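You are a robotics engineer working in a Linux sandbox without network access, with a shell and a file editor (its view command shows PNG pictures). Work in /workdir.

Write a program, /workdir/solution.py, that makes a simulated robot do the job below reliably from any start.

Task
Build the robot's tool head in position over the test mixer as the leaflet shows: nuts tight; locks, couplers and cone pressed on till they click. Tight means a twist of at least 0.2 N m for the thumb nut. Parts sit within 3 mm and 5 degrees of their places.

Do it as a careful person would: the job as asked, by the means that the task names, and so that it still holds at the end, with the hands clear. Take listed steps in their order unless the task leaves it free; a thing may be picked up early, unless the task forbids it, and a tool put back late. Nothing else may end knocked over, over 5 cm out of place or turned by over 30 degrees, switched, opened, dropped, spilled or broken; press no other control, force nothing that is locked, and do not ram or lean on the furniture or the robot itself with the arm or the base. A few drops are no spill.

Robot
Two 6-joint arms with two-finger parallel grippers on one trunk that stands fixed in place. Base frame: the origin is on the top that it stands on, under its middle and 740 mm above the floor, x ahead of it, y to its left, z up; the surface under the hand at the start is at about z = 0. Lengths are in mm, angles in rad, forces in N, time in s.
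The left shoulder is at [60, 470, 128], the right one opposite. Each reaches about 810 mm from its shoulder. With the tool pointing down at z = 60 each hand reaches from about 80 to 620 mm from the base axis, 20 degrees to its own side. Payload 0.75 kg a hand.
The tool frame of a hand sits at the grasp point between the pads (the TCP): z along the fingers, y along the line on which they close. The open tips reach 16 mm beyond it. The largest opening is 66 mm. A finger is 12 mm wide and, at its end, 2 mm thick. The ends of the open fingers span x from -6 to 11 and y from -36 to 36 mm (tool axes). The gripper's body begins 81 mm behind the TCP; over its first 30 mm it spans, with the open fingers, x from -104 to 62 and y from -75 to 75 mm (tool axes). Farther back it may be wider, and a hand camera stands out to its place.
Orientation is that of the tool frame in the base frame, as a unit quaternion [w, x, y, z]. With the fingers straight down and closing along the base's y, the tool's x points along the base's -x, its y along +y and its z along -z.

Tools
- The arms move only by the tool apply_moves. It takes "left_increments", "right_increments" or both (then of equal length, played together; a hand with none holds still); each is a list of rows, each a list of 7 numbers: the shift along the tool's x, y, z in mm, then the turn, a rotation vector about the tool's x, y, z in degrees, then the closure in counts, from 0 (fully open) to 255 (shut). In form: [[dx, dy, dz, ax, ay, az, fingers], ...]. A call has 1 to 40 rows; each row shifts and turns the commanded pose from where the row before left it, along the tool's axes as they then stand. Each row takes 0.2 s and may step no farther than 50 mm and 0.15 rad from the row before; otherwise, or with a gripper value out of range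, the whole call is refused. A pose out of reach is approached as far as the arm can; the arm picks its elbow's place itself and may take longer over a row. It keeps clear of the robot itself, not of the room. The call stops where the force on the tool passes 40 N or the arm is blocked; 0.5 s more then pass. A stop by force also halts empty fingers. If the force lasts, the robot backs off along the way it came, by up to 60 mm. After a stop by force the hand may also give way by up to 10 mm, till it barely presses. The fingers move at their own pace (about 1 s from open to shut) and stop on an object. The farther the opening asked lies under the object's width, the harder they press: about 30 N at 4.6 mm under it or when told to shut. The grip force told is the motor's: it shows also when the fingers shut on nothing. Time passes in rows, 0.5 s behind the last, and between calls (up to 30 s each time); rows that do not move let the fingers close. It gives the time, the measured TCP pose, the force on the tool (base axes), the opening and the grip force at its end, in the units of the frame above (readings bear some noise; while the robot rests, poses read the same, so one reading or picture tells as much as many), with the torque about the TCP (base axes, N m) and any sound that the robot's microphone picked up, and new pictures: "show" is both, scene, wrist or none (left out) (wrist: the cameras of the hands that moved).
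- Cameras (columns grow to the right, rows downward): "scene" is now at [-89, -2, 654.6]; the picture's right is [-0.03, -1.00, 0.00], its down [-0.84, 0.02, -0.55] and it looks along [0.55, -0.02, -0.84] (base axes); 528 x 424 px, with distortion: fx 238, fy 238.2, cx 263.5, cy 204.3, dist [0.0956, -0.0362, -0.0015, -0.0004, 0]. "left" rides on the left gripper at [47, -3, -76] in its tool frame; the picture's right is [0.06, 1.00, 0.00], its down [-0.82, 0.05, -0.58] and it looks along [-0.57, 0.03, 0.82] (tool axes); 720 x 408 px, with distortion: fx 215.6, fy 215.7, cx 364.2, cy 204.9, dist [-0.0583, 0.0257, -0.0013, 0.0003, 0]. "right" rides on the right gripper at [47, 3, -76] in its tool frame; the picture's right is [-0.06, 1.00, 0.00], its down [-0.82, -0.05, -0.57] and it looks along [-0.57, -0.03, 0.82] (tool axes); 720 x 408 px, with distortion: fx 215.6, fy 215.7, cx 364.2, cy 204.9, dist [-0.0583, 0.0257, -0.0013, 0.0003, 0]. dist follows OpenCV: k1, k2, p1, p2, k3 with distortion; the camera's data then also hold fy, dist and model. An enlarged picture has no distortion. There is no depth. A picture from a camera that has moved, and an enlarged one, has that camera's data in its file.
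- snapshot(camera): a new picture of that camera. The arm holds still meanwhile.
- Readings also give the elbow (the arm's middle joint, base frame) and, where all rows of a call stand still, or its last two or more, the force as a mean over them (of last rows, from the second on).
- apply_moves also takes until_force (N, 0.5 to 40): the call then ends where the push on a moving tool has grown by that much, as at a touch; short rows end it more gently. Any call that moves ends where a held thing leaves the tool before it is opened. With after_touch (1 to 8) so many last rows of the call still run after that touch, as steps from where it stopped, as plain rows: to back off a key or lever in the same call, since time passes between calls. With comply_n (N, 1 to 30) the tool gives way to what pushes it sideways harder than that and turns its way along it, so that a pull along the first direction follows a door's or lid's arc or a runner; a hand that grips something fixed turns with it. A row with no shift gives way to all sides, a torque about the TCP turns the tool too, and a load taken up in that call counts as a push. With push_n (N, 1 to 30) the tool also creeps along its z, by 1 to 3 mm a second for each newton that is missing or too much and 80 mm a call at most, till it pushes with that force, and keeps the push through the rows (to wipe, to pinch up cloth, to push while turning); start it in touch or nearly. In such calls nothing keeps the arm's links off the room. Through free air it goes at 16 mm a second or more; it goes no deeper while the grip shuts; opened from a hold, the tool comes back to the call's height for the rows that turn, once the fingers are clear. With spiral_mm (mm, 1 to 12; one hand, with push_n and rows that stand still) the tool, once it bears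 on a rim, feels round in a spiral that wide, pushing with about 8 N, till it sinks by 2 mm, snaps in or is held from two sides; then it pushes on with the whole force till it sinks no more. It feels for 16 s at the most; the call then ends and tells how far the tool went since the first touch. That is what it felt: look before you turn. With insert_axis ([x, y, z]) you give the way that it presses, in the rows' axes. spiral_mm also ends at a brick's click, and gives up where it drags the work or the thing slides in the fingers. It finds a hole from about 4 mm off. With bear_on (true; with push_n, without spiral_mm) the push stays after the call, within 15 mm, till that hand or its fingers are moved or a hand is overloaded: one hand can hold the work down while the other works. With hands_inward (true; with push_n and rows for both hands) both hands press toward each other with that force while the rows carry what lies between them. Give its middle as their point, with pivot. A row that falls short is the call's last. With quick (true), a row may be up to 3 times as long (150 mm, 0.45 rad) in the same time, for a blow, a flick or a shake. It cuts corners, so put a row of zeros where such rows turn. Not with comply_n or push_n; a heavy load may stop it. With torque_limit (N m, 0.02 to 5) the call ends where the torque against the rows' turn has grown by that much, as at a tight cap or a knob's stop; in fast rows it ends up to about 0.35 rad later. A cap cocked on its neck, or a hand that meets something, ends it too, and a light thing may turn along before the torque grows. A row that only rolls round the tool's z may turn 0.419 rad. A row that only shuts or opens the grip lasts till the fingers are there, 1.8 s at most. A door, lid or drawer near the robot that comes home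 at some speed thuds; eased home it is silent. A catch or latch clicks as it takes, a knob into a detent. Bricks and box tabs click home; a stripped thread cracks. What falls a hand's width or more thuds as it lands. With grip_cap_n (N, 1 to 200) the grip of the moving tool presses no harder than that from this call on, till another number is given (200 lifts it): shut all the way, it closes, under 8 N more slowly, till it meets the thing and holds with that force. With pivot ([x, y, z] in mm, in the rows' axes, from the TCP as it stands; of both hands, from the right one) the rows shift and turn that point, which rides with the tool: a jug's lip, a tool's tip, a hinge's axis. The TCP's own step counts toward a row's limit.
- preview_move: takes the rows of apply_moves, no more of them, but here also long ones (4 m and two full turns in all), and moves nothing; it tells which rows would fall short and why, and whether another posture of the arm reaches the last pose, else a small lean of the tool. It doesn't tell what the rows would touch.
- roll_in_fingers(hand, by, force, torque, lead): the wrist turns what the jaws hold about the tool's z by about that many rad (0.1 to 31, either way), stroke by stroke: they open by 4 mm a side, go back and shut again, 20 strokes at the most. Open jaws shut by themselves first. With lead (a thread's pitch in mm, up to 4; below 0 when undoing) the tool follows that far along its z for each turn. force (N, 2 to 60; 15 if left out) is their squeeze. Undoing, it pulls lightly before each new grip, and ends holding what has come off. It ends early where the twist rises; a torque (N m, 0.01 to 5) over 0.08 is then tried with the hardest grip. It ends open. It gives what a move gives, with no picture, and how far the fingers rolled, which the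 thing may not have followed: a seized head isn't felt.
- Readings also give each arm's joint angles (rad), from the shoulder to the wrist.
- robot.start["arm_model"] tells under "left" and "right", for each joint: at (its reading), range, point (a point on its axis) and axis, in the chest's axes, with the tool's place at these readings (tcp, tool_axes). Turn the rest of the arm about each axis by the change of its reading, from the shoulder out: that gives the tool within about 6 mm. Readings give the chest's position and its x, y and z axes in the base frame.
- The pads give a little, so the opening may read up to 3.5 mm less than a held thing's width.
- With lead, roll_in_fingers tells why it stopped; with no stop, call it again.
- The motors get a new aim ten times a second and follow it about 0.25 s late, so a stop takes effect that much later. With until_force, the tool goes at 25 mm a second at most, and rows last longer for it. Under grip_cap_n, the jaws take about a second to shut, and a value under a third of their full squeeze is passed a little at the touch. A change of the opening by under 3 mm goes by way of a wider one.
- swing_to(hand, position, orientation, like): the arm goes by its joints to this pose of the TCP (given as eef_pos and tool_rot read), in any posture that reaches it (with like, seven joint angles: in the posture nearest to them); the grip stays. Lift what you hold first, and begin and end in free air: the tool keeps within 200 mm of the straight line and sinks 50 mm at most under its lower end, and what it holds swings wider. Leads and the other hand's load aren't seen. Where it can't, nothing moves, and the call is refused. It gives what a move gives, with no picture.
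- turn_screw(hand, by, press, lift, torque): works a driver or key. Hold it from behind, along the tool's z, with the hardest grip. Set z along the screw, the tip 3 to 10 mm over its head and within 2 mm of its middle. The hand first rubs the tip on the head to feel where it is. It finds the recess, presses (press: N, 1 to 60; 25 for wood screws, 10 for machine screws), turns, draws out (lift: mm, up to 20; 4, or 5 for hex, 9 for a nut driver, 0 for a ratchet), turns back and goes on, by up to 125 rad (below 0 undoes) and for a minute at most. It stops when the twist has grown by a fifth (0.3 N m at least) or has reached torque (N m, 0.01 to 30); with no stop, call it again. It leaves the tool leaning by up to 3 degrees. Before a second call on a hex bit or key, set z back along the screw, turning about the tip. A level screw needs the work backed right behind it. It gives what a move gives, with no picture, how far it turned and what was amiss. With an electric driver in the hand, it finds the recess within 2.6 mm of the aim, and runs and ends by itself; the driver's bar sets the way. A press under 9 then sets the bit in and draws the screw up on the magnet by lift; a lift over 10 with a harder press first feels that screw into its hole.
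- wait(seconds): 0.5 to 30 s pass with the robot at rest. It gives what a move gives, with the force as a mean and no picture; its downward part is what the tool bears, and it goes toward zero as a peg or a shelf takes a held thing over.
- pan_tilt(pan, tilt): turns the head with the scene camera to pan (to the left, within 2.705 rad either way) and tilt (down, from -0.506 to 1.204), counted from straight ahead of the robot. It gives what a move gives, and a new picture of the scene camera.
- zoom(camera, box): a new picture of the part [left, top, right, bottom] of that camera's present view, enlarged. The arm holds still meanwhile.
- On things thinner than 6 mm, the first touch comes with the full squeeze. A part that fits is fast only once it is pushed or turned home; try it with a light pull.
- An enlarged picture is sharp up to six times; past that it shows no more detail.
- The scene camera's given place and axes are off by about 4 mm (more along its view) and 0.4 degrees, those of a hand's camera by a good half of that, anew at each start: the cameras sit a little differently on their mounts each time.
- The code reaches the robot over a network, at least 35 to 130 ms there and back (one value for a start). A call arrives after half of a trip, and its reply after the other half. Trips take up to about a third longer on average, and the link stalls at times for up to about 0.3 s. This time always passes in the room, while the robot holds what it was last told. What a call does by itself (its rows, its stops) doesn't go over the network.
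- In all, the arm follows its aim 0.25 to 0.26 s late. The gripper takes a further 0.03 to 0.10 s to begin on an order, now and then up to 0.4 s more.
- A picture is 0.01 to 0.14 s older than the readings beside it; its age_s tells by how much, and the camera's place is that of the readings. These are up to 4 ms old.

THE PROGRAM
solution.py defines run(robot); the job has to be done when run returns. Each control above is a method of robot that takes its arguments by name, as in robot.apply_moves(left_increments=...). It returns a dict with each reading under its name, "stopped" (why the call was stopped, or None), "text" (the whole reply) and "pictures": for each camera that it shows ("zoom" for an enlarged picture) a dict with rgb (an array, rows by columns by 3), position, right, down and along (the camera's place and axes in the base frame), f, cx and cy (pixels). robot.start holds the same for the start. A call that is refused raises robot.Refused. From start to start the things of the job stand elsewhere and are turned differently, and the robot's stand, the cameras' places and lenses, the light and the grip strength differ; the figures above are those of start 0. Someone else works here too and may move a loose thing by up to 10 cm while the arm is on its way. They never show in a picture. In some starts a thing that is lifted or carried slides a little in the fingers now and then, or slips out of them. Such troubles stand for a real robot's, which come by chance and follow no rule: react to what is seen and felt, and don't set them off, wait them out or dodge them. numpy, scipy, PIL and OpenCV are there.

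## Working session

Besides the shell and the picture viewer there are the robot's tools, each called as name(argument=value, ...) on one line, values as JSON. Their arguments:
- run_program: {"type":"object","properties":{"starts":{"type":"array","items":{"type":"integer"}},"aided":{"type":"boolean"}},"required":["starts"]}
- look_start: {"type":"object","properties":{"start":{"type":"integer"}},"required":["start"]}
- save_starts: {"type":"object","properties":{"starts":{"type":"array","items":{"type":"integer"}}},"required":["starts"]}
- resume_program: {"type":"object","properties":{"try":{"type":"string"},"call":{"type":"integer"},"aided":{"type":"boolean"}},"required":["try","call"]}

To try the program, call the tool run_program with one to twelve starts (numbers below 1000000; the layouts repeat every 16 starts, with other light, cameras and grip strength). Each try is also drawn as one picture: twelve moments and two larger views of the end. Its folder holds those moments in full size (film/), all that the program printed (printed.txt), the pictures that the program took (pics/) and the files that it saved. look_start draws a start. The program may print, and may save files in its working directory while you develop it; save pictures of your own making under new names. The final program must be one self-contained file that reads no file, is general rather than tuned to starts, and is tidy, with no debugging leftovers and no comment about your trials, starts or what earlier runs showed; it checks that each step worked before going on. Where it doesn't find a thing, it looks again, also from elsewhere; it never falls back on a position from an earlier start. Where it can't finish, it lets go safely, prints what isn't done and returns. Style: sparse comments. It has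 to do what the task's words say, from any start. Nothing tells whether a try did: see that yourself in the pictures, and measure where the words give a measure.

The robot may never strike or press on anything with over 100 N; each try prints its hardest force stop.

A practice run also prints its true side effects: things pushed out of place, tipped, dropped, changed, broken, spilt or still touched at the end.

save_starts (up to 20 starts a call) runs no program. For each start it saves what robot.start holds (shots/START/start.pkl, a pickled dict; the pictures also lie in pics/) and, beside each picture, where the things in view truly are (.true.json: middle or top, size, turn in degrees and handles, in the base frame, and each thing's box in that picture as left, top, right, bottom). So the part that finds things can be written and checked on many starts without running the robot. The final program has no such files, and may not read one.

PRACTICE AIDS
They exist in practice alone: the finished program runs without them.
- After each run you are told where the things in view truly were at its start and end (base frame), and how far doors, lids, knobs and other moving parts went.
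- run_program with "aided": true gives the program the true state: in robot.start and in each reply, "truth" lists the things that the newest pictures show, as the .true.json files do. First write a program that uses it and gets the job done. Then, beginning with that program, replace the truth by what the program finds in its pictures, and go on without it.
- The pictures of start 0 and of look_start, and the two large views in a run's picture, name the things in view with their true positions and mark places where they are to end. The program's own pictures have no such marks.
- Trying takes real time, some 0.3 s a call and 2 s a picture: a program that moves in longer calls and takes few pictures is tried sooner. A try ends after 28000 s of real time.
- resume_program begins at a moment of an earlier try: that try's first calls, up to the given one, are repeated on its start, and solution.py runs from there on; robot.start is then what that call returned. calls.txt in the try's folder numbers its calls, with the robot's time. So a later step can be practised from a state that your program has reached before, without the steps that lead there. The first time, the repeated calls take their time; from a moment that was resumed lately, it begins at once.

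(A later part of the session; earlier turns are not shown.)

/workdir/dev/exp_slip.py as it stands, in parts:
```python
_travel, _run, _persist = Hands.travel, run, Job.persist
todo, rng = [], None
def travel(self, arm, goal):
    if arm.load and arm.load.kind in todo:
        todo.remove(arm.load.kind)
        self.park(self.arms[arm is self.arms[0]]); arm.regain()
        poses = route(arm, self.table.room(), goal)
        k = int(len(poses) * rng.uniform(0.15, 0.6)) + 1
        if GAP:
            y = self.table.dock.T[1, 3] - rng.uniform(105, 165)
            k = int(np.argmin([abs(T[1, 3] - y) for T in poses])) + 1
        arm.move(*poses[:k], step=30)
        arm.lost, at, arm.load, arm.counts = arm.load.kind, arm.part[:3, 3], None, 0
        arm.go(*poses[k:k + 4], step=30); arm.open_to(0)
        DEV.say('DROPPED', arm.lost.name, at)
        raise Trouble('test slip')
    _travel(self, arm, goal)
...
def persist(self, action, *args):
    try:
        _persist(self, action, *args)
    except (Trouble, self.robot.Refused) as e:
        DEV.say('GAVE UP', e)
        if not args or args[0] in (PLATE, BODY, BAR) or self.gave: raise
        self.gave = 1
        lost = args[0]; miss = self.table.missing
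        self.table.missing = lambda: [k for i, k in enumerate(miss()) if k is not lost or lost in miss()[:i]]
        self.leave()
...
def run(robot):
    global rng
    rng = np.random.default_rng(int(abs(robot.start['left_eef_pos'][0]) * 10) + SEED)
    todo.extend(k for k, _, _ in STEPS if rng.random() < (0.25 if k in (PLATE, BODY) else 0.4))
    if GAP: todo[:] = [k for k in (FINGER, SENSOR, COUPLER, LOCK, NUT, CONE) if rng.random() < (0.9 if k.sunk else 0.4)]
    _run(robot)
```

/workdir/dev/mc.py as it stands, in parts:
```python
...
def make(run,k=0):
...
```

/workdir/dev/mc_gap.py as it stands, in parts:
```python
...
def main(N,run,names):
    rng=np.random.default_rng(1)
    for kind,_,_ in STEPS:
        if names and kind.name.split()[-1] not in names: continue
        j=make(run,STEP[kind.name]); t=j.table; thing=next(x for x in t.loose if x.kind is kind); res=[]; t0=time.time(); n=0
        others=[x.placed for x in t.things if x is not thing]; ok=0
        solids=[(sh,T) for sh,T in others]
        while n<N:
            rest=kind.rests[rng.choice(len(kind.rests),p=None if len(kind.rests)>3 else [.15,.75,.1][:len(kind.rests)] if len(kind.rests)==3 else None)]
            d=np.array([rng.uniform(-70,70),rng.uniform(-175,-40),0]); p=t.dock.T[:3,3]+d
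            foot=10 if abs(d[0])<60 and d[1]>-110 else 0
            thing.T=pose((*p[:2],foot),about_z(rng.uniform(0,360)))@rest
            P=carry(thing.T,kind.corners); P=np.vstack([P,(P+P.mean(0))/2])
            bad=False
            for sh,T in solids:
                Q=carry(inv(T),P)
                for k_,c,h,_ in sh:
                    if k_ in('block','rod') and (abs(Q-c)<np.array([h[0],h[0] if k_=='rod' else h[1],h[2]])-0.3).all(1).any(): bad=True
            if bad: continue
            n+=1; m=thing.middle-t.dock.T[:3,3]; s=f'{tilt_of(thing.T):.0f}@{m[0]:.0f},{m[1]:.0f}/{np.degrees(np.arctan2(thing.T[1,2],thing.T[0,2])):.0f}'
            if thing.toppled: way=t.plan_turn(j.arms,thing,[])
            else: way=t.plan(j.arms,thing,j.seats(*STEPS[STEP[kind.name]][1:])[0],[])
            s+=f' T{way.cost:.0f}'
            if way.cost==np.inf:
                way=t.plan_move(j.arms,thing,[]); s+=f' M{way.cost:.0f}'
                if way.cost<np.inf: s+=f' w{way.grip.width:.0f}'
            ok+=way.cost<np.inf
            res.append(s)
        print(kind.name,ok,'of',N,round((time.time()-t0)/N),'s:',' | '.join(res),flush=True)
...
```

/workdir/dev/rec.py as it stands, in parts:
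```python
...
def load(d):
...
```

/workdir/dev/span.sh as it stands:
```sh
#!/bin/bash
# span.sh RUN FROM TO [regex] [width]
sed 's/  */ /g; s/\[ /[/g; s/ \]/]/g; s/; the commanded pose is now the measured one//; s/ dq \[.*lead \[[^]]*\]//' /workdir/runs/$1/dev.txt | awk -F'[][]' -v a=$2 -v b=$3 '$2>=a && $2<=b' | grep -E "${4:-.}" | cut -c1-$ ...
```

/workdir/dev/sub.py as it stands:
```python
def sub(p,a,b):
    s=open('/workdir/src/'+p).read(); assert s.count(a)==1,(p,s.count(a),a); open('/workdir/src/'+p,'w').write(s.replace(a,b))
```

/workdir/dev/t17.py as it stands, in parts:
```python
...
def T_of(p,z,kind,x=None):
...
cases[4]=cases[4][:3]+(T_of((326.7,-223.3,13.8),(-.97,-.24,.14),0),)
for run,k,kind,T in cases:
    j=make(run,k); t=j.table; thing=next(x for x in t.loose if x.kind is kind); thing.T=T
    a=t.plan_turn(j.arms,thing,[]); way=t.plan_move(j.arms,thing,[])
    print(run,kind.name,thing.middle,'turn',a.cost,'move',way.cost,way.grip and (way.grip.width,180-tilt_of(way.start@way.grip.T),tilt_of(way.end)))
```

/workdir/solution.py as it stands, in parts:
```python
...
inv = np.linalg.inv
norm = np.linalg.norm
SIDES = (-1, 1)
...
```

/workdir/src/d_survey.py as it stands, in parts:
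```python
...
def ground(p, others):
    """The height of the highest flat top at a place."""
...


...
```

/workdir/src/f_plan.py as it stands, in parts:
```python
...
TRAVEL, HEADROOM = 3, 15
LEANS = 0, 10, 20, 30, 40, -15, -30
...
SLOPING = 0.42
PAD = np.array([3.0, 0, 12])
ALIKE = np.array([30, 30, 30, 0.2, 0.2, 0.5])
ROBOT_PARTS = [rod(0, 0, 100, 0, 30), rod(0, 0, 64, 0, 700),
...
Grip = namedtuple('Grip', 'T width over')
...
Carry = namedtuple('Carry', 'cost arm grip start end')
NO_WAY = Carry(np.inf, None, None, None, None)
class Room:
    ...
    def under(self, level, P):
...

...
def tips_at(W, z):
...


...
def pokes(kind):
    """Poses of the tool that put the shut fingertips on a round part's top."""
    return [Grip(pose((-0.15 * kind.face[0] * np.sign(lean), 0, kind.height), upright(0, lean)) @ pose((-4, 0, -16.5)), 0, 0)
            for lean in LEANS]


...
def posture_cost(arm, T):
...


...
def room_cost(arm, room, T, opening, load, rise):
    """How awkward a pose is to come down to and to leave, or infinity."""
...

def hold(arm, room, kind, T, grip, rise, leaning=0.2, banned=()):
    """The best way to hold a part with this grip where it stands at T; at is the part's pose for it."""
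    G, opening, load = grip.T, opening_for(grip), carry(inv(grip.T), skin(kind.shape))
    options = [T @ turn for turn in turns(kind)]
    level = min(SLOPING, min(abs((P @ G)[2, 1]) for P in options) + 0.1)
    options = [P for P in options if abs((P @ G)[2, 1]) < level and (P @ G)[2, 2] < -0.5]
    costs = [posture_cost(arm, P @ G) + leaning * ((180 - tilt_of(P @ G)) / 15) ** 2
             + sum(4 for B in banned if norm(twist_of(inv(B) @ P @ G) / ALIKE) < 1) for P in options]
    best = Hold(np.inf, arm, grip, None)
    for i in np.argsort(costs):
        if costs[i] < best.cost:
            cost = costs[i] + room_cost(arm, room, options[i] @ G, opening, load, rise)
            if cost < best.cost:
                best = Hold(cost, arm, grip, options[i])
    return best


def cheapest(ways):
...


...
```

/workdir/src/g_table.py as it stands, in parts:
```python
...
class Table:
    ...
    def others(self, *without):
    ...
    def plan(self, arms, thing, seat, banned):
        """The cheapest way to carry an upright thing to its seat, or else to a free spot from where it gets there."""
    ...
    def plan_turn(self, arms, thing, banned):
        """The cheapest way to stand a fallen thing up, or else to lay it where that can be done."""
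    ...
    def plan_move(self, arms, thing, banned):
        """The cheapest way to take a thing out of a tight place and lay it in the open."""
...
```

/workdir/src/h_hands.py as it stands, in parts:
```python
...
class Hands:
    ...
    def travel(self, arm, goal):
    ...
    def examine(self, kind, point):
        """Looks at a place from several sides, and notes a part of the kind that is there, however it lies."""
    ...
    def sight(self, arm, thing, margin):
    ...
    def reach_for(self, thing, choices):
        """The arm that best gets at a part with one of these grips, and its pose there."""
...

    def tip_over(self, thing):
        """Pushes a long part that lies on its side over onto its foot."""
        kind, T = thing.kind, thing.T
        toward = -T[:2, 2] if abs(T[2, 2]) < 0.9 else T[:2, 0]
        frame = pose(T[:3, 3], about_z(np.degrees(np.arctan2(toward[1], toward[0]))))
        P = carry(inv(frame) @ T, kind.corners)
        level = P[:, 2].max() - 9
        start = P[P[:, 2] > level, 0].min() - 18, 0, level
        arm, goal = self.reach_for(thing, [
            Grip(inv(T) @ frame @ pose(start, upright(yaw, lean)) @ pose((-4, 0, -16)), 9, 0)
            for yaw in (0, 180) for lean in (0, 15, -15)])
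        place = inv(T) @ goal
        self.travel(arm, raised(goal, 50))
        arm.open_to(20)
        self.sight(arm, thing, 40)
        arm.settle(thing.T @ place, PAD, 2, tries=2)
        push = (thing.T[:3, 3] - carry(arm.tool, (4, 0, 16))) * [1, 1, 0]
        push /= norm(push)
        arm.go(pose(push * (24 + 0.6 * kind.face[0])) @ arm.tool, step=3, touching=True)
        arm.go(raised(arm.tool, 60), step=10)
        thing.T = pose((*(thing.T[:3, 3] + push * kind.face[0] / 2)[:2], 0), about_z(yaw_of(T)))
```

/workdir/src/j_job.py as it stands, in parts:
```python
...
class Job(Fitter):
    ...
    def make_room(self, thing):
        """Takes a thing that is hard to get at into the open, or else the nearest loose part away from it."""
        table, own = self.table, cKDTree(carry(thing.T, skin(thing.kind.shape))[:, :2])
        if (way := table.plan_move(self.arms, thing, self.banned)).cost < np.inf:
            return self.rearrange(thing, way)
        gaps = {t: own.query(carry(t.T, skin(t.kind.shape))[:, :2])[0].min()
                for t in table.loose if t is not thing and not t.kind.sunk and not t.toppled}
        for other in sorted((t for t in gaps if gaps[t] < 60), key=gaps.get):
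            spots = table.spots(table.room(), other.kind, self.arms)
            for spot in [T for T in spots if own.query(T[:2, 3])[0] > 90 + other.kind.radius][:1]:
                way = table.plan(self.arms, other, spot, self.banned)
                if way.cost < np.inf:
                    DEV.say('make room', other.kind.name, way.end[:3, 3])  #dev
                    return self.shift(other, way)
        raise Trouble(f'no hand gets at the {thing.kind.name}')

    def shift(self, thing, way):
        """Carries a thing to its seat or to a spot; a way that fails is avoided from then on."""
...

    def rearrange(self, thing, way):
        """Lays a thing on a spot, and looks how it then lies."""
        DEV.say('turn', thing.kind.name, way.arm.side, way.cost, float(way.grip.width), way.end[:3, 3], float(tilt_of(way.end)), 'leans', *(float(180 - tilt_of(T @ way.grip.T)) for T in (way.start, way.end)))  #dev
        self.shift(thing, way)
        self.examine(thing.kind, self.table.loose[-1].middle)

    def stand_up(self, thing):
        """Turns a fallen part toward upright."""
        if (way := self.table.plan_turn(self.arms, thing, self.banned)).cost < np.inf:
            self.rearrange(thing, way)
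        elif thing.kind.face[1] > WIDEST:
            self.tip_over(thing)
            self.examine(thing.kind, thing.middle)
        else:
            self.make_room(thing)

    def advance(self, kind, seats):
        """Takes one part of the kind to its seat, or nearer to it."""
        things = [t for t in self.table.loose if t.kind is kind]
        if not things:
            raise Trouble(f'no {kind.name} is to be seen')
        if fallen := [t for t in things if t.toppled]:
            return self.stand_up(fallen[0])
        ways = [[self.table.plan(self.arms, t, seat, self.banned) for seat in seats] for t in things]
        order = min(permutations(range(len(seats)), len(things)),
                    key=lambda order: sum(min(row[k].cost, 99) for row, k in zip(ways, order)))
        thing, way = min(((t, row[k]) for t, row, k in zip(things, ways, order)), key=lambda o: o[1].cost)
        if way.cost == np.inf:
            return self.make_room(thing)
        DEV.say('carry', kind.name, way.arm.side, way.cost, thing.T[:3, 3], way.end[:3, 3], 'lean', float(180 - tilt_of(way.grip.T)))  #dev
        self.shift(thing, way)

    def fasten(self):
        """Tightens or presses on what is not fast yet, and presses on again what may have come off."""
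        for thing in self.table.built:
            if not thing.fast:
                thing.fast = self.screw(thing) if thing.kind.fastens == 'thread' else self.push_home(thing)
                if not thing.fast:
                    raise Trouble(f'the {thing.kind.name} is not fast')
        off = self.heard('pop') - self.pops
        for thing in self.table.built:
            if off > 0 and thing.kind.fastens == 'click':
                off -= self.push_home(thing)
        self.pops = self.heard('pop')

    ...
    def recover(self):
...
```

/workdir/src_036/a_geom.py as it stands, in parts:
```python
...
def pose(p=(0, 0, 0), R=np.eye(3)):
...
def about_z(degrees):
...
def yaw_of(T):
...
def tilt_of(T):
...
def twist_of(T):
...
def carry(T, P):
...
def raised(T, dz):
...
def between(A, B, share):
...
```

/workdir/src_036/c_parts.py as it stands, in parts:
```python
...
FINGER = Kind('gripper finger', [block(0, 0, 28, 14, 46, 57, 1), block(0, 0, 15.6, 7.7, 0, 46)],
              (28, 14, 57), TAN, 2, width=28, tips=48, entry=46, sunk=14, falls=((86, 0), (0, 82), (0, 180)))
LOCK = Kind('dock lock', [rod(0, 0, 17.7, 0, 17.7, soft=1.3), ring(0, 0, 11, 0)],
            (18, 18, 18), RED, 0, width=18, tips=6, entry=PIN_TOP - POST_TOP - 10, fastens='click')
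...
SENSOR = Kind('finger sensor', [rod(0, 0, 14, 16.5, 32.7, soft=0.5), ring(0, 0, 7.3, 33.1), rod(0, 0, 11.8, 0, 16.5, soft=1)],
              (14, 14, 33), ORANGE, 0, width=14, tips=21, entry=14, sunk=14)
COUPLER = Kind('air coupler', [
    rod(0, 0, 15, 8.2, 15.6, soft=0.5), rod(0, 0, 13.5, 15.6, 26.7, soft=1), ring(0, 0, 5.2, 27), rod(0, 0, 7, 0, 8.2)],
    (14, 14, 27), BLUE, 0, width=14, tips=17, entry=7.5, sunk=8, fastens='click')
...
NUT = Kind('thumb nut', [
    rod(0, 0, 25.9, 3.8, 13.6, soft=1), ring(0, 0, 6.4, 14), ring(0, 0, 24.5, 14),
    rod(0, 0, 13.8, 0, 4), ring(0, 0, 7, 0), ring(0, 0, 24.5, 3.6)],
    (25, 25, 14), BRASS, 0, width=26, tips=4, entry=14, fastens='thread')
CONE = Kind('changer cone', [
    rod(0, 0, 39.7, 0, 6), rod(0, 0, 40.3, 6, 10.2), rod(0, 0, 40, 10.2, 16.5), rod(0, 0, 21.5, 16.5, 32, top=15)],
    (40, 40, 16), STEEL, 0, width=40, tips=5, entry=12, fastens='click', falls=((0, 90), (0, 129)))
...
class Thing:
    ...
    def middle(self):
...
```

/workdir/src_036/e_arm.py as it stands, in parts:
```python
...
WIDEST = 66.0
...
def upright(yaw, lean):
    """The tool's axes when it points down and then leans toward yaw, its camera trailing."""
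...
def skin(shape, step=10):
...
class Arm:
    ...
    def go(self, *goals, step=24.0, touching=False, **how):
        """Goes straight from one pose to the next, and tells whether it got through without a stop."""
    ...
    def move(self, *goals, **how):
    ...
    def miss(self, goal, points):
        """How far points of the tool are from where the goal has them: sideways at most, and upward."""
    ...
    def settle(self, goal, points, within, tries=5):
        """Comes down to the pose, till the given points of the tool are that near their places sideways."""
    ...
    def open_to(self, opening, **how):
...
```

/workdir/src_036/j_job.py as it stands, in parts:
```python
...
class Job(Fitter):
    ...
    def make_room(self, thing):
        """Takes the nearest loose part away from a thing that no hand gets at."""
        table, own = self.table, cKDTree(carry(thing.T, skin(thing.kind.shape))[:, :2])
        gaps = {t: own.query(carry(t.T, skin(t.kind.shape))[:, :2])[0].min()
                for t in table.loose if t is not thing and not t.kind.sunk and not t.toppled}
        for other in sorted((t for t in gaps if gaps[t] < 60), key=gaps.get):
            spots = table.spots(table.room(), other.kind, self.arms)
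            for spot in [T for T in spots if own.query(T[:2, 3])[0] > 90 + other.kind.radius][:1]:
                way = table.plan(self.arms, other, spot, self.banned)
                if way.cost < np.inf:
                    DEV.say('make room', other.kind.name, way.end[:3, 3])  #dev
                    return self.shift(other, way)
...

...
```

```bash
cd /workdir && for d in runs/02[6-9]_* runs/03*; do awk -v d=$(basename $d) '/## gripped/{g=$1; k=$4" "$5} /## carry|## turn/{c=$3} /left the tool/{r=$0; sub(/.*stopped in/,"",r); sub(/\(.*/,"",r)} /TROUBLE.*slipped/{print d, c, k, "gripped", g, "slip", $1, r; r=""}' $d/dev.txt 2>/dev/null; done; ls -d runs/02[6-9]_* runs/03* | wc -l; dev/span.sh 037_start21 234 245 . 170 | grep -v plan
```

```text
031_start11 carry thumb nut gripped [603] slip [606]  row 16 
035_start6 carry changer cone gripped [752] slip [755]  row 8 
036_start10 carry thumb nut gripped [621] slip [623] 
036_start5 carry gripper body gripped [277] slip [279]  row 5 
036_start5 turn changer cone gripped [766] slip [769]  row 34 
036_start7 carry carrier plate gripped [74] slip [76]  row 5 
037_start20 turn air coupler gripped [450] slip [451]  row 4 
037_start20 carry thumb nut gripped [653] slip [655]  row 5 
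037_start21 turn gripper finger gripped [144] slip [145] 
037_start21 turn gripper finger gripped [243] slip [245]  row 5 
037_start21 carry changer cone gripped [854] slip [856] 
037_start23 carry gripper body gripped [291] slip [293]  row 5 
45
[234] ## truth [138.0, -147.0, 6.0] 86
[234] ## turn gripper finger right 1.47 28.00 [135. -150. 0.] 0.00 leans 45.00 41.00
[236] went r [105.5 -151.1 82.8] miss [0.4 0.5 -1.2] [-0.1 0.1 -0.] F [-0.2 2.5 5.2] w 66.00
[238] fit#46 gripper finger 0.75 103 x [-0.6 1.1 1.4 0.3 -0.2 0.1] sd [0.3 0.1 0.3 0.2 0.2 0.1]
[239] went r [104.5 -151. 39.8] miss [-1.5 0.4 -0.3] [0.1 0.1 -0.4] F [-1.7 3.6 5.1] w 38.80
[240] fit#47 gripper finger 0.67 254 x [-0.2 -0.1 0. -0. -0. 0.1] sd [0.4 0.1 0.2 0.2 0.2 0.2]
[241] went r [104.3 -151. 19.5] miss [-1.4 0.8 -0.2] [0.3 0.2 -0.3] F [-0.6 2.4 4.8] w 38.80
[242] went r [104.3 -151. 19.5] miss [-0.8 -0.8 -1.2] [-0.3 0.1 -0.] F [-4.2 1.1 7.1] w 38.80
[243] ## gripped gripper finger 27.00
[243] off [-1.2 0. -0.4 -0. -0. 0.]
[244] went r [103.7 -151.3 38.4] miss [0. 0.5 -0.] [-0.2 0.1 -0.] F [0.7 -0.8 -9.1] w 27.00
[245] REPLY stopped in row 5 (right hand): the held thing left the tool
[245] ## TROUBLE the gripper finger slipped from the fingers
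[245] ## GAVE UP the gripper finger slipped from the fingers
```

```bash
cd /workdir && grep -c "left the tool" runs/02[6-9]_*/dev.txt runs/03*/dev.txt | sed 's/runs.//; s/.dev.txt//' | tr '\n' ' '; echo; dev/span.sh 036_start7 68 77 . 200 | grep -v plan; dev/span.sh 037_start23 288 294 . 200 | grep -v plan; diff <(sed -n '/def pick/,/def let_go/p' src_031/h_hands.py) <(sed -n '/def pick/,/def let_go/p' src/h_hands.py)
```

```text
026_start2:0 027_start2:0 028_start0:0 028_start1:0 028_start3:0 028_start4:0 028_start5:0 028_start7:0 029_start0:0 030_start0:0 031_start10:0 031_start11:1 031_start12:0 031_start14:0 031_start15:0 031_start17:0 031_start22:0 031_start29:0 031_start8:0 031_start9:0 032_start0:0 032_start3:0 033_start11:0 033_start17:0 033_start8:0 034_start11:0 034_start17:0 034_start8:0 035_start0:0 035_start2:0 035_start6:1 035_start9:0 036_start1:0 036_start10:1 036_start12:0 036_start3:0 036_start4:0 036_start5:2 036_start7:1 037_start18:0 037_start19:0 037_start20:2 037_start21:3 037_start23:1 037_start24:0 
[69] fit#24 carrier plate 0.94 224 x [0.9 0.7 1. 0. 0. -0.] sd [0.1 0.1 0.2 0.1 0.1 0.1]
[70] went l [325. 183. 33.] miss [0.3 -0.1 0.4] [-0. 0.1 0.1] F [1.2 -2. 5.2] w 62.80
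[71] fit#25 carrier plate 0.95 286 x [0.1 -0.3 0.3 0. -0.1 0.] sd [0. 0. 0.1 0.1 0.1 0.]
[72] went l [325. 182.8 33.] miss [-1. -0.6 -0.] [-0.1 0.1 0.1] F [2. -0.9 4.3] w 62.80
[73] went l [325. 182.8 18.] miss [-0. 0.1 -0.3] [-0.1 0.2 -0.] F [1.9 -2.4 4.3] w 62.80
[74] ## gripped carrier plate 51.50
[74] off [-0.6 -0. -0.6 -0. -0. -0.]
[75] went l [325.2 183.4 23.4] miss [1.1 -0.8 0.7] [-0.2 -0.2 -0.1] F [1.2 -1.7 -9.9] w 51.50
[76] REPLY stopped in row 5 (left hand): the held thing left the tool
[76] ## TROUBLE the carrier plate slipped from the fingers
[77] went l [327.6 180.9 130.] miss [-2. -0.9 -0.8] [0.5 0.4 -0.1] F [-0.9 0.2 -7.1] w 0.00
[288] fit#67 gripper body 0.96 288 x [-0. -0.4 -0.1 -0.1 0. -0.] sd [0. 0.1 0.1 0.1 0.1 0.1]
[289] went r [120.4 49.6 57.] miss [0.3 1.2 1.7] [0.1 -0.3 0.1] F [-0.8 -5.6 0.6] w 65.80
[290] went r [120.4 49.6 37.] miss [0.4 0.1 1.9] [0.1 -0.2 0.1] F [-0.1 3.7 5.4] w 65.80
[291] ## gripped gripper body 59.80
[291] off [0.1 0. 1.7 0. 0.1 0.]
[292] went r [120.5 49.6 44.7] miss [0.3 1.4 0.3] [0.4 0.1 0.1] F [-0.1 6. -11.1] w 59.80
[293] REPLY stopped in row 5 (right hand): the held thing left the tool
[293] ## TROUBLE the gripper body slipped from the fingers
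[294] went r [120.1 51.9 130.] miss [-0.8 -0.5 -4.9] [-0.4 -0.1 0.] F [1.1 -1.4 -8.9] w 0.00
2,6c2,6
<         arm, kind = way.arm, thing.kind
<         grip = inv(thing.T) @ way.start @ way.grip
<         over = kind.face[2] - kind.tips
<         self.travel(arm, above(arm, thing.T @ grip, over + 50))
<         arm.open_to(opening_for(kind))
---
>         arm, kind, over = way.arm, thing.kind, way.grip.over
>         place = inv(thing.T) @ way.start @ way.grip.T
>         self.travel(arm, above(arm, thing.T @ place, over + 50))
>         arm.grip = way.grip
>         arm.open_to(opening_for(way.grip))
8c8
<         arm.move(above(arm, thing.T @ grip, over + 7), step=15)
---
>         arm.move(above(arm, thing.T @ place, over + 7), step=15)
10,12c10,12
<         arm.settle(above(arm, thing.T @ grip, over + 7), PAD, 1.5)
<         arm.move(thing.T @ grip, step=6)
<         arm.settle(thing.T @ grip, PAD, 1.2, tries=2)
---
>         arm.settle(above(arm, thing.T @ place, over + 7), PAD, 1.5)
>         arm.move(thing.T @ place, step=6)
>         arm.settle(thing.T @ place, PAD, 1.2, tries=2)
16,17c16,17
<         if not -5 < arm.opening - kind.width < 2:
<             self.let_go(arm, kind)
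---
>         if not -5 < arm.opening - way.grip.width < 2:
>             self.let_go(arm)
19,20c19,20
<         off = twist_of(pose(-PAD) @ inv(arm.tool) @ thing.T @ grip @ pose(PAD)) * [1, 0, 1, 0, 1, 0]
<         arm.load, arm.held = thing, pose(PAD) @ twist(off) @ pose(-PAD) @ inv(way.grip)
---
>         off = twist_of(pose(-PAD) @ inv(arm.tool) @ thing.T @ place @ pose(PAD)) * [1, 0, 1, 0, 1, 0]
>         arm.load, arm.held = thing, pose(PAD) @ twist(off) @ pose(-PAD) @ inv(way.grip.T)
25c25,26
<     def let_go(self, arm, kind):
---
>     @staticmethod
>     def let_go(arm):
```

```bash
cd /workdir/dev && cat > t19.py <<'E'
import rec,numpy as np
for run,n in (('036_start7',76),('037_start23',293),('036_start5',279),('037_start20',655),('037_start21',856),('037_start21',245),('031_start11',606),('035_start6',755)):
    L=rec.load('/workdir/runs/'+run); print(run)
    for k in range(n-3,n+1):
        name,kw,r=L[k]; side='left' if 'left_increments' in kw else 'right'
        if name!='apply_moves': continue
        rows=np.array(kw[side+'_increments'])
        print('  ',k,r['clock'],len(rows),r[side+'_eef_pos'],r[side+'_gripper_width'],r[side+'_finger_force'],r[side+'_wrist_force'],[l[:60] for l in r['text'].split('\n') if 'heard' in l or 'stopped' in l])
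E
python3 t19.py
```

```text
036_start7
   73 150.6 4 [326.7, 181.5, 18.3] 62.8 0.1 [1.9, -2.4, 4.3] []
   74 152.1 1 [326.8, 181.9, 18.0] 51.5 21.2 [-3.2, 2.6, 5.6] []
   75 153.2 3 [327.8, 181.1, 24.7] 51.5 20.9 [1.2, -1.7, -9.9] []
   76 155.4 5 [329.0, 178.7, 73.5] 0.0 16.3 [3.0, -3.6, 2.0] ['stopped in row 5 (left hand): the held thing left the tool; ']
037_start23
   290 600.0 5 [122.0, 55.8, 33.3] 65.8 0.0 [-0.1, 3.7, 5.4] []
   291 601.5 1 [121.7, 55.7, 33.1] 59.8 33.0 [0.1, 3.6, 9.8] []
   292 602.6 3 [122.0, 57.1, 39.4] 59.8 33.0 [-0.1, 6.0, -11.1] []
   293 604.7 5 [121.4, 58.7, 94.8] 0.0 22.4 [1.0, 5.0, 1.7] ['stopped in row 5 (right hand): the held thing left the tool;']
036_start5
   276 579.2 5 [174.7, 74.9, 42.1] 65.3 0.0 [1.2, 4.5, 5.0] []
   277 580.8 1 [174.5, 74.9, 41.3] 59.7 33.3 [-2.4, -8.3, 4.7] []
   278 582.0 3 [174.9, 75.3, 45.0] 59.7 33.1 [-1.1, -1.7, -12.6] []
   279 584.5 5 [175.4, 77.0, 99.7] 0.0 25.9 [-1.0, 0.5, 0.0] ['stopped in row 5 (right hand): the held thing left the tool;']
037_start20
   652 1303.8 4 [112.0, -157.4, 21.7] 36.5 0.1 [2.2, 1.9, 4.3] []
   653 1304.7 1 [111.5, -157.5, 21.5] 25.8 28.9 [0.0, -1.0, 7.5] []
   654 1305.9 3 [111.6, -157.8, 28.1] 25.8 29.3 [-1.3, 0.1, -9.2] []
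   655 1307.7 5 [110.9, -158.4, 74.3] 0.0 22.4 [-0.6, -0.5, 0.4] ['stopped in row 5 (right hand): the held thing left the tool;']
037_start21
   853 1779.2 5 [403.7, -512.6, 20.0] 50.9 0.0 [2.8, 0.1, 5.5] []
   854 1780.2 1 [403.5, -512.5, 19.6] 39.0 27.2 [-0.1, 0.9, 6.3] []
   855 1781.4 3 [405.3, -513.1, 26.7] 39.0 27.3 [1.9, 0.3, -8.4] []
   856 1783.0 5 [407.2, -513.2, 71.5] 0.0 21.0 [-1.3, 0.1, -7.5] []
037_start21
   242 579.0 3 [93.7, -144.3, 15.4] 38.8 0.0 [-4.2, 1.1, 7.1] []
   243 580.1 1 [93.9, -143.8, 15.4] 27.0 27.2 [-4.3, 2.1, 7.4] []
   244 581.9 6 [94.2, -143.1, 35.5] 27.0 26.4 [0.7, -0.8, -9.1] []
   245 584.0 5 [94.1, -142.2, 80.1] 0.1 21.5 [-0.4, 1.9, 0.3] ['stopped in row 5 (right hand): the held thing left the tool;']
031_start11
   603 1139.6 1 [130.0, -151.0, 21.8] 25.6 32.7 [0.1, -3.0, 6.1] []
   604 1140.9 3 [130.3, -150.5, 27.3] 25.6 32.8 [1.5, 3.1, -7.3] []
   605 1142.5 5 [129.0, -153.6, 70.5] 25.6 33.0 [-0.7, 0.3, -8.4] []
   606 1146.3 17 [278.0, -144.2, 213.6] 0.0 25.7 [8.4, 10.7, 4.1] ['heard: thud', 'stopped in row 16 (right hand): the held thing left the tool']
035_start6
   752 1529.2 1 [408.1, -417.6, 19.8] 39.2 32.9 [5.7, -0.5, 9.3] []
   753 1530.4 3 [408.6, -417.5, 24.7] 39.2 33.0 [-1.3, -0.2, -8.4] []
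   754 1532.0 5 [408.1, -417.7, 69.3] 39.3 32.6 [-2.2, 0.7, -9.2] []
   755 1534.2 23 [411.1, -418.2, 216.4] 0.1 20.4 [3.7, 0.4, 6.5] ['heard: thud', 'stopped in row 8 (right hand): the held thing left the tool;']
```

```bash
cd /workdir && cp src_036/f_plan.py src_036/g_table.py src/ && PYTHONPATH=dev python3 - <<'E'
from sub import sub
sub('f_plan.py','''def hold(arm, room, kind, T, grip, rise, leaning=0.2, banned=()):
''','''def pose_cost(arm, T, leaning, banned):
    alike = sum(norm(twist_of(inv(B) @ T) / ALIKE) < 1 for B in banned)
    return posture_cost(arm, T) + leaning * ((180 - tilt_of(T)) / 15) ** 2 + 4 * alike


def hold(arm, room, kind, T, grip, rise, leaning=0.2, banned=()):
''')
sub('f_plan.py','''    costs = [posture_cost(arm, P @ G) + leaning * ((180 - tilt_of(P @ G)) / 15) ** 2
             + sum(4 for B in banned if norm(twist_of(inv(B) @ P @ G) / ALIKE) < 1) for P in options]
''','''    costs = [pose_cost(arm, P @ G, leaning, banned) for P in options]
''')
sub('f_plan.py','''PAD = np.array([3.0, 0, 12])
''','''PAD, TIP = np.array([3.0, 0, 12]), np.array([4.0, 0, 16])
''')
sub('f_plan.py','''pose((-4, 0, -16.5)), 0, 0)''','''pose(-TIP - (0, 0, 0.5)), 0, 0)''')
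open('src/g_table.py','a').write('''
    def plan_push(self, arms, thing, banned):
        """The cheapest way to push a fallen thing into the open with the shut fingertips; start and end are the tool's."""
        room, P, best = self.room(thing), carry(thing.T, skin(thing.kind.shape, 4)), NO_WAY
        floor = max(0.0, P[:, 2].min())
        for yaw in yaw_of(self.dock.T) + np.arange(0, 360, 45):
            frame = pose((*thing.middle[:2], floor), about_z(yaw))
            track = np.outer(np.arange(0, 200, 10), frame[:3, 0])
            rubs = np.array([(room.under(0, P + shift) > P[:, 2] + 1).mean() for shift in track])
            far = next((k for k in range(2, len(track)) if not room.under(TRAVEL, P + track[k]).any()), 0)
            if not far or rubs[:far].max() > rubs[0] + 0.08:
                continue
            Q = carry(inv(frame), P)
            for arm, side, lean, aside in product(arms, SIDES, LEANS, (0, -5, 5)):
                back = Q[abs(Q[:, 1] - aside) < 12, 0].min() - 10
                start = tips_at(frame @ pose((back, aside, 0), upright(90 * side, lean)) @ pose(-TIP), floor + 3)
                end = pose(track[far] - (back + 5) * frame[:3, 0]) @ start
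                cost = pose_cost(arm, start, 0.1, banned) + posture_cost(arm, end) + abs(aside) / 3 + far / 4
                for share in 0, 1, 0.2, 0.4, 0.6, 0.8:
                    if cost < best.cost:
                        cost += room_cost(arm, room, between(start, end, share), 0, None, 40) / (1 if share == 0 else 5)
                best = cheapest([best, Carry(cost, arm, None, start, end)])
        return best
''')
s=open('src/h_hands.py').read()
s=s[:s.index('    def tip_over')]+'''    def push(self, thing, arm, start, shift, opening):
        """Pushes a thing along with the fingertips, from a pose beside it."""
        place = inv(thing.T) @ start
        self.travel(arm, raised(start, 50))
        arm.open_to(30)
        self.sight(arm, thing, 40)
        arm.open_to(opening)
        arm.settle(thing.T @ place, TIP, 2, tries=2)
        arm.go(pose(shift) @ thing.T @ place, step=4, touching=True, until_force=25)
        arm.go(raised(arm.tool, 60), step=10)
        self.table.loose.remove(thing)
        self.table.fallen.add(thing.kind)

    def tip_over(self, thing):
        """Pushes a long part that lies on its side over onto its foot."""
        kind, T = thing.kind, thing.T
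        toward = -T[:2, 2] if abs(T[2, 2]) < 0.9 else T[:2, 0]
        frame = pose(T[:3, 3], about_z(np.degrees(np.arctan2(toward[1], toward[0]))))
        P = carry(inv(frame) @ T, kind.corners)
        level = P[:, 2].max() - 9
        start = P[P[:, 2] > level, 0].min() - 18, 0, level
        arm, goal = self.reach_for(thing, [Grip(inv(T) @ frame @ pose(start, upright(yaw, lean)) @ pose(-TIP), 9, 0)
                                           for yaw in (0, 180) for lean in (0, 15, -15)])
        self.push(thing, arm, goal, (24 + 0.6 * kind.face[0]) * frame[:3, 0], 20)
'''
open('src/h_hands.py','w').write(s)
sub('j_job.py','''        """Takes a thing that is hard to get at into the open, or else the nearest loose part away from it."""
        table, own = self.table, cKDTree(carry(thing.T, skin(thing.kind.shape))[:, :2])
        if (way := table.plan_move(self.arms, thing, self.banned)).cost < np.inf:
            return self.rearrange(thing, way)
''','''        """Takes the nearest loose part away from a thing that no hand gets at."""
        table, own = self.table, cKDTree(carry(thing.T, skin(thing.kind.shape))[:, :2])
''')
s=open('src/j_job.py').read()
a,b=s.index('    def rearrange'),s.index('    def advance')
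s=s[:a]+'''    def stand_up(self, thing):
        """Turns a fallen part toward upright, or pushes it to where that can be done, and looks how it then lies."""
        table = self.table
        if (way := table.plan_turn(self.arms, thing, self.banned)).cost < np.inf:
            DEV.say('turn', thing.kind.name, way.arm.side, way.cost, float(way.grip.width), way.end[:3, 3], float(tilt_of(way.end)), 'leans', *(float(180 - tilt_of(T @ way.grip.T)) for T in (way.start, way.end)))  #dev
            self.shift(thing, way)
            return self.examine(thing.kind, table.loose[-1].middle)
        if thing.kind.face[1] > WIDEST:
            self.tip_over(thing)
        elif (way := table.plan_push(self.arms, thing, self.banned)).cost < np.inf:
            DEV.say('turn by push', thing.kind.name, way.arm.side, way.cost, carry(way.start, TIP), carry(way.end, TIP), float(180 - tilt_of(way.start)))  #dev
            self.banned.append(way.start)
            self.push(thing, way.arm, way.start, (way.end - way.start)[:3, 3], 0)
        else:
            return self.make_room(thing)
        self.recover()

'''+s[b:]
open('src/j_job.py','w').write(s)
s=open('dev/mc_gap.py').read().replace('plan_move','plan_push').replace("f' w{way.grip.width:.0f}'","f' {(way.end-way.start)[:2,3]}'").replace("if way.cost==np.inf:","if way.cost==np.inf and thing.toppled:")
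open('dev/mc_gap.py','w').write(s)
s=open('dev/t17.py').read()
s=s.replace("for run,k,kind,T in cases:","""cases+=[('037_start23',2,FINGER,T_of((280.9,-251.2,3.8),(.97,.22,.07),0)),('037_start23',6,COUPLER,T_of((235.3,-246.9,7.5),(.42,.9,0),0)),('037_start24',5,SENSOR,T_of((349.2,-222.6,7),(-1,-.2,0),0)),('037_start24',5,COUPLER,T_of((241.4,-262.4,7.5),(.8,.6,0),0)),
('037_start20',6,COUPLER,T_of((253.6,-181.4,13.5),(.8,-.6,0),0)),('037_start20',6,COUPLER,T_of((253.2,-183,7.5),(.8,-.6,0),0)),('037_start19',6,COUPLER,T_of((292.4,-246.4,13.5),(1,-.1,0),0)),('037_start21',2,COUPLER,T_of((241.7,-276.6,17.5),(.3,1,0),0))]
for run,k,kind,T in cases:""").replace('plan_move','plan_push').replace("way.grip and (way.grip.width,180-tilt_of(way.start@way.grip.T),tilt_of(way.end))","way.arm and (carry(way.start,TIP),carry(way.end,TIP),round(180-tilt_of(way.start)))").replace("a.cost","a.cost,round(time.time()-t0)").replace("    j=make","    t0=time.time(); j=make")
open('dev/t17.py','w').write(s)
E
cd dev; export MALLOC_TRIM_THRESHOLD_=1000000000 MALLOC_MMAP_THRESHOLD_=1000000000; python3 t17.py
```

```text
036_start1 gripper finger [ 281. -222.   11.] turn inf 1 move 7.803226289803743 (array([ 312., -222.,    6.]), array([ 186., -222.,    6.]), 30)
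036_start1 finger sensor [ 340. -238.    7.] turn inf 1 move 7.715107181035907 (array([ 368., -238.,    4.]), array([ 205., -237.,    4.]), 10)
036_start4 finger sensor [ 297. -104.   17.] turn inf 1 move 6.399573612930634 (array([ 278., -122.,   17.]), array([329., -71.,  17.]), 40)
036_start4 thumb nut [ 248. -187.    7.] turn inf 1 move 7.7179291142004205 (array([ 225., -182.,    4.]), array([ 333., -181.,    4.]), 15)
036_start7 gripper finger [ 299. -230.   18.] turn inf 1 move 7.614286477310752 (array([ 258., -225.,   10.]), array([ 394., -225.,   10.]), 10)
036_start12 finger sensor [ 347. -228.    7.] turn inf 1 move 3.8431057014954466 (array([ 321., -228.,    4.]), array([ 382., -228.,    4.]), 15)
037_start23 gripper finger [ 309. -245.    6.] turn 5.455964735306132 1 move 11.15890601228097 (array([ 269., -240.,    3.]), array([ 454., -240.,    3.]), 0)Traceback (most recent call last):
  File "/workdir/dev/t17.py", line 13, in <module>
    t0=time.time(); j=make(run,k); t=j.table; thing=next(x for x in t.loose if x.kind is kind); thing.T=T
                      ~~~~^^^^^^^
  File "/workdir/dev/mc.py", line 12, in make
    j=Job(r); DEV.load(j,f'/workdir/runs/{run}/state_{k}.pkl',j_job.__dict__); return j
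              ~~~~~~~~^^^^^^^^^^^^^^^^^^^^^^^^^^^^^^^^^^^^^^^^^^^^^^^^^^^^^^^
  File "/workdir/dev/devtools.py", line 64, in load
    d=U(open(path,'rb')).load()
EOFError: Ran out of input
```

```bash
cd /workdir/dev && sed -i "s/('037_start23',6,COUPLER/('037_start18',6,COUPLER/" t17.py && export MALLOC_TRIM_THRESHOLD_=1000000000 MALLOC_MMAP_THRESHOLD_=1000000000; python3 t17.py | tail -7;  (timeout 560 python3 mc_gap.py 16 034_start8 finger lock nut > o1.txt 2>&1 & timeout 560 python3 mc_gap.py 16 034_start8 sensor coupler cone > o2.txt 2>&1; wait); cat o1.txt o2.txt | tr '|' '\n' | grep "Minf\| of " | tr '\n' '|'
```

```text
037_start18 air coupler [ 241. -235.    8.] turn inf 1 move 5.955883176286591 (array([ 263., -235.,    6.]), array([ 196., -235.,    6.]), 30)
037_start24 finger sensor [ 333. -226.    7.] turn inf 1 move 5.18821470354429 (array([ 306., -226.,    6.]), array([ 388., -226.,    6.]), 30)
037_start24 air coupler [ 252. -254.    8.] turn inf 1 move 10.722601856664673 (array([ 277., -249.,    5.]), array([ 207., -249.,    5.]), 20)
037_start20 air coupler [ 264. -189.   14.] turn inf 1 move 3.364759223840999 (array([ 241., -189.,   11.]), array([ 319., -189.,   11.]), 20)
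037_start20 air coupler [ 264. -191.    8.] turn inf 1 move 5.706897663812499 (array([ 241., -186.,    5.]), array([ 329., -186.,    5.]), 20)
037_start19 air coupler [ 306. -248.   14.] turn inf 1 move 7.031818257934 (array([ 282., -243.,   11.]), array([ 381., -243.,   11.]), 20)
037_start21 air coupler [ 246. -264.   18.] turn inf 1 move 4.916144377608994 (array([ 266., -264.,   14.]), array([ 201., -264.,   14.]), 15)
gripper finger 3 of 16 0 s: 86@5,-130/-166 Tinf Minf | 86@31,-102/10 Tinf Minf | 180@-64,-104/165 Tinf Minf | 180@-61,-88/-53 Tinf Minf | 82@26,-69/69 Tinf Minf | 86@47,-137/-13 Tinf Minf | 82@20,-66/-13 Tinf Minf | 180@-2,-54/152 Tinf Minf | 180@-36,-71/76 Tinf Minf | 180@-61,-64/59 Tinf Minf|dock lock 11 of 16 1 s: 90@-69,-140/152 T2 | 90@-10,-58/-132 Tinf Minf | 90@37,-81/46 Tinf Minf | 90@48,-77/131 Tinf Minf | 180@38,-68/-87 Tinf Minf |thumb nut 13 of 16 2 s: 90@38,-104/-140 Tinf M6 [79. -0.] | 90@48,-48/8 Tinf Minf | 90@11,-45/165 Tinf Minf | 90@-52,-66/-61 Tinf Minf |finger sensor 11 of 16 2 s: 90@40,-134/163 T9 | 90@51,-57/170 Tinf Minf | 90@-69,-88/-101 Tinf Minf | 90@59,-63/-41 Tinf Minf | 90@-36,-71/76 Tinf Minf | 90@37,-81/46 Tinf Minf|air coupler 10 of 16 1 s: 90@48,-77/131 Tinf Minf | 180@38,-68/-87 Tinf Minf | 90@-49,-45/145 Tinf Minf | 90@33,-94/104 Tinf Minf |changer cone 12 of 16 1 s: 90@48,-48/8 Tinf Minf | 90@11,-45/165 Tinf Minf | 90@-52,-66/-61 Tinf Minf |
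```

```bash
cd /workdir && PYTHONPATH=dev python3 - <<'E'
from sub import sub
sub('g_table.py','''        floor = max(0.0, P[:, 2].min())
''','''        floor = np.clip(P[:, 2].min(), 0, ground(thing.middle, self.others(thing)))
''')
sub('g_table.py','''room.under(TRAVEL, P + track[k])''','''room.under(0 if floor else TRAVEL, P + track[k])''')
E
cd dev; cat > t20.py <<'E'
from mc import *
j=make('034_start8',2); t=j.table; thing=next(x for x in t.loose if x.kind is FINGER)
thing.T=pose(t.dock.T[:3,3]+(5,-130,0),about_z(-166))@FINGER.rests[1]
thing.T=pose(t.dock.T[:3,3]+(5,-130,0),about_z(-166+90))@FINGER.rests[1]
print(thing.T[:3,2]*10,thing.middle)
room,P=t.room(thing),carry(thing.T,skin(FINGER.shape,4))
print(P.min(0),P.max(0))
for s in (1,-1):
    track=np.outer(np.arange(0,200,10),(s,0,0))
    print([round((room.under(0, P + shift) > P[:, 2] + 1).mean(),2).item() for shift in track]); print([int(room.under(3,P+k).any()) for k in track])
print(t.plan_push(j.arms,thing,[]).cost)
E
python3 t20.py
```

```text
[-10.  -2.   1.] [ 288. -223.    6.]
[ 257. -244.    0.] [ 318. -209.   15.]
[0.0, 0.04, 0.12, 0.2, 0.14, 0.12, 0.18, 0.22, 0.1, 0.0, 0.0, 0.0, 0.0, 0.0, 0.0, 0.0, 0.0, 0.0, 0.06, 0.17]
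[1, 1, 1, 1, 1, 1, 1, 1, 1, 1, 1, 0, 0, 0, 0, 0, 1, 1, 1, 1]
[0.0, 0.0, 0.0, 0.0, 0.0, 0.0, 0.0, 0.0, 0.0, 0.0, 0.0, 0.0, 0.0, 0.0, 0.0, 0.0, 0.0, 0.0, 0.0, 0.0]
[1, 1, 1, 1, 1, 1, 1, 1, 1, 1, 1, 1, 0, 0, 0, 0, 0, 0, 0, 0]
inf
```

```bash
cd /workdir/dev; cat >> t20.py <<'E'
frame=pose((*thing.middle[:2],0),about_z(180)); arm=j.arms[0]
for side,lean in product(SIDES,LEANS):
    start = tips_at(frame @ pose((-40, 0, 0), upright(90 * side, lean)) @ pose(-TIP), 3); end=pose((-155,0,0))@start
    print(side,lean,posture_cost(arm,start),posture_cost(arm,end),[room_cost(arm, room, between(start, end, s), 0, None, 40) for s in (0,.2,.4,.6,.8,1)])
print([(x.kind.name,x.T[:2,3]) for x in t.things])
E
python3 t20.py | tail -15 | cut -c1-250
```

```text
-1 0 0.20482363589963534 0.10605468764464077 [inf, inf, inf, inf, 1.5, 0.5]
-1 10 0.2588244487176551 0.14907486620791802 [inf, 4.0, 4.0, 4.0, 0.5, 0.0]
-1 20 0.336392703653548 1.5777459875675035 [inf, inf, inf, inf, 0.5, 0.0]
-1 30 0.4330646120484325 2.387940656731444 [inf, inf, inf, inf, 0.5, 0.5]
-1 40 0.8883247852512772 inf [inf, inf, inf, inf, 0.5, 0.5]
-1 -15 0.15631975604540022 0.07351125644485368 [inf, inf, inf, inf, inf, 1.5]
-1 -30 0.13125655916294163 0.0577612252670354 [inf, inf, inf, inf, inf, 1.5]
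1 0 0.5765332106627127 1.1908616341425424 [inf, inf, inf, 4.0, 4.0, 0.5]
1 10 0.6132842147222275 2.30482644596277 [inf, inf, inf, inf, inf, 1.5]
1 20 0.637147320630354 2.9827978908147257 [inf, inf, inf, inf, inf, 1.5]
1 30 0.6523498940574042 3.413713215042998 [inf, inf, inf, inf, inf, 1.5]
1 40 0.7658098471422538 inf [inf, inf, inf, inf, inf, 1.5]
1 -15 0.48406619697232 1.2055962094215085 [inf, inf, inf, inf, 0.5, np.float64(6.105182318952032)]
1 -30 0.34261145464325293 2.2839720134770762 [inf, inf, inf, inf, np.float64(7.649227871922292), inf]
[('dock', array([283., -93.])), ('tray', array([ 289., -352.])), ('setting vial', array([283., -93.])), ('carrier plate', array([283., -93.])), ('gripper finger', array([ 316., -217.])), ('gripper finger', array([ 258., -278.])), ('finger sensor', ar
```

```bash
cd /workdir && PYTHONPATH=dev python3 - <<'E'
from sub import sub
sub('g_table.py','''product(arms, SIDES, LEANS, (0, -5, 5))''','''product(arms, SIDES, range(-30, 41, 5), (0, -5, 5))''')
s=open('src/j_job.py').read()
a,b=s.index('        if fallen := [t for t in things'),s.index('    def fasten')
s=s[:a]+'''        standing, fallen = [t for t in things if not t.toppled], [t for t in things if t.toppled]
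        ways = [[self.table.plan(self.arms, t, seat, self.banned) for seat in seats] for t in standing]
        order = min(permutations(range(len(seats)), len(standing)),
                    key=lambda order: sum(min(row[k].cost, 99) for row, k in zip(ways, order)))
        options = [(t, row[k]) for t, row, k in zip(standing, ways, order)]
        thing, way = min(options, key=lambda option: option[1].cost, default=(None, NO_WAY))
        if way.cost < np.inf:
            DEV.say('carry', kind.name, way.arm.side, way.cost, thing.T[:3, 3], way.end[:3, 3], 'lean', float(180 - tilt_of(way.grip.T)))  #dev
            self.shift(thing, way)
        elif fallen:
            self.stand_up(fallen[0])
        else:
            self.make_room(thing)

'''+s[b:]
open('src/j_job.py','w').write(s)
s=open('dev/exp_slip.py').read()
s=s.replace("""        arm.move(*poses[:k], step=30)
""","""        if arm.load.kind.sunk and rng.random() < LOW: k = 1
        arm.move(*poses[:k], step=30)
""")
s=s.replace("self.table.missing = lambda: [k for i, k in enumerate(miss()) if k is not lost or lost in miss()[:i]]","DEV.save = lambda *a: None\n        self.table.missing = lambda: [k for i, k in enumerate(miss()) if k is not lost or lost in miss()[:i]]")
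s=s.replace("todo, rng = [], None","todo, rng = [], None\nLOW = globals().get('LOW', 0)")
s=s.replace("todo[:] = [k for k in (FINGER, SENSOR, COUPLER, LOCK, NUT, CONE) if rng.random() < (0.9 if k.sunk else 0.4)]","todo[:] = [k for k in (FINGER, SENSOR, COUPLER, FINGER, SENSOR, COUPLER, LOCK) if rng.random() < (0.8 if k.sunk else 0.3)]")
open('dev/exp_slip.py','w').write(s)
E
cd dev; export MALLOC_TRIM_THRESHOLD_=1000000000 MALLOC_MMAP_THRESHOLD_=1000000000; (timeout 560 python3 mc_gap.py 16 034_start8 finger lock nut > o1.txt 2>&1 & timeout 560 python3 mc_gap.py 16 034_start8 sensor coupler cone > o2.txt 2>&1; wait); cat o1.txt o2.txt | tr '|' '\n' | grep "Minf\| of " | tr '\n' '|'; cd ..; python3 dev/build.py SEED=3 GAP=1 LOW=0.3 ATTEMPTS=6 STOP=7 dev/exp_slip.py
```

```text
gripper finger 4 of 16 1 s: 86@5,-130/-166 Tinf Minf | 180@-64,-104/165 Tinf Minf | 180@-61,-88/-53 Tinf Minf | 82@26,-69/69 Tinf Minf | 86@47,-137/-13 Tinf Minf | 82@20,-66/-13 Tinf Minf | 180@-2,-54/152 Tinf Minf | 180@-36,-71/76 Tinf Minf | 180@-61,-64/59 Tinf Minf|dock lock 11 of 16 2 s: 90@-69,-140/152 T2 | 90@-10,-58/-132 Tinf Minf | 90@37,-81/46 Tinf Minf | 90@48,-77/131 Tinf Minf | 180@38,-68/-87 Tinf Minf |thumb nut 14 of 16 3 s: 90@38,-104/-140 Tinf M3 [-30. -30.] | 90@48,-48/8 Tinf Minf | 90@11,-45/165 Tinf Minf |finger sensor 14 of 16 2 s: 90@40,-134/163 T9 | 90@-69,-88/-101 Tinf Minf | 90@-36,-71/76 Tinf Minf |air coupler 13 of 16 1 s: 90@48,-77/131 Tinf M11 [ -0. -69.] | 90@-49,-45/145 Tinf Minf |changer cone 13 of 16 2 s: 90@48,-48/8 Tinf Minf | 90@11,-45/165 Tinf Minf |2141 lines
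```

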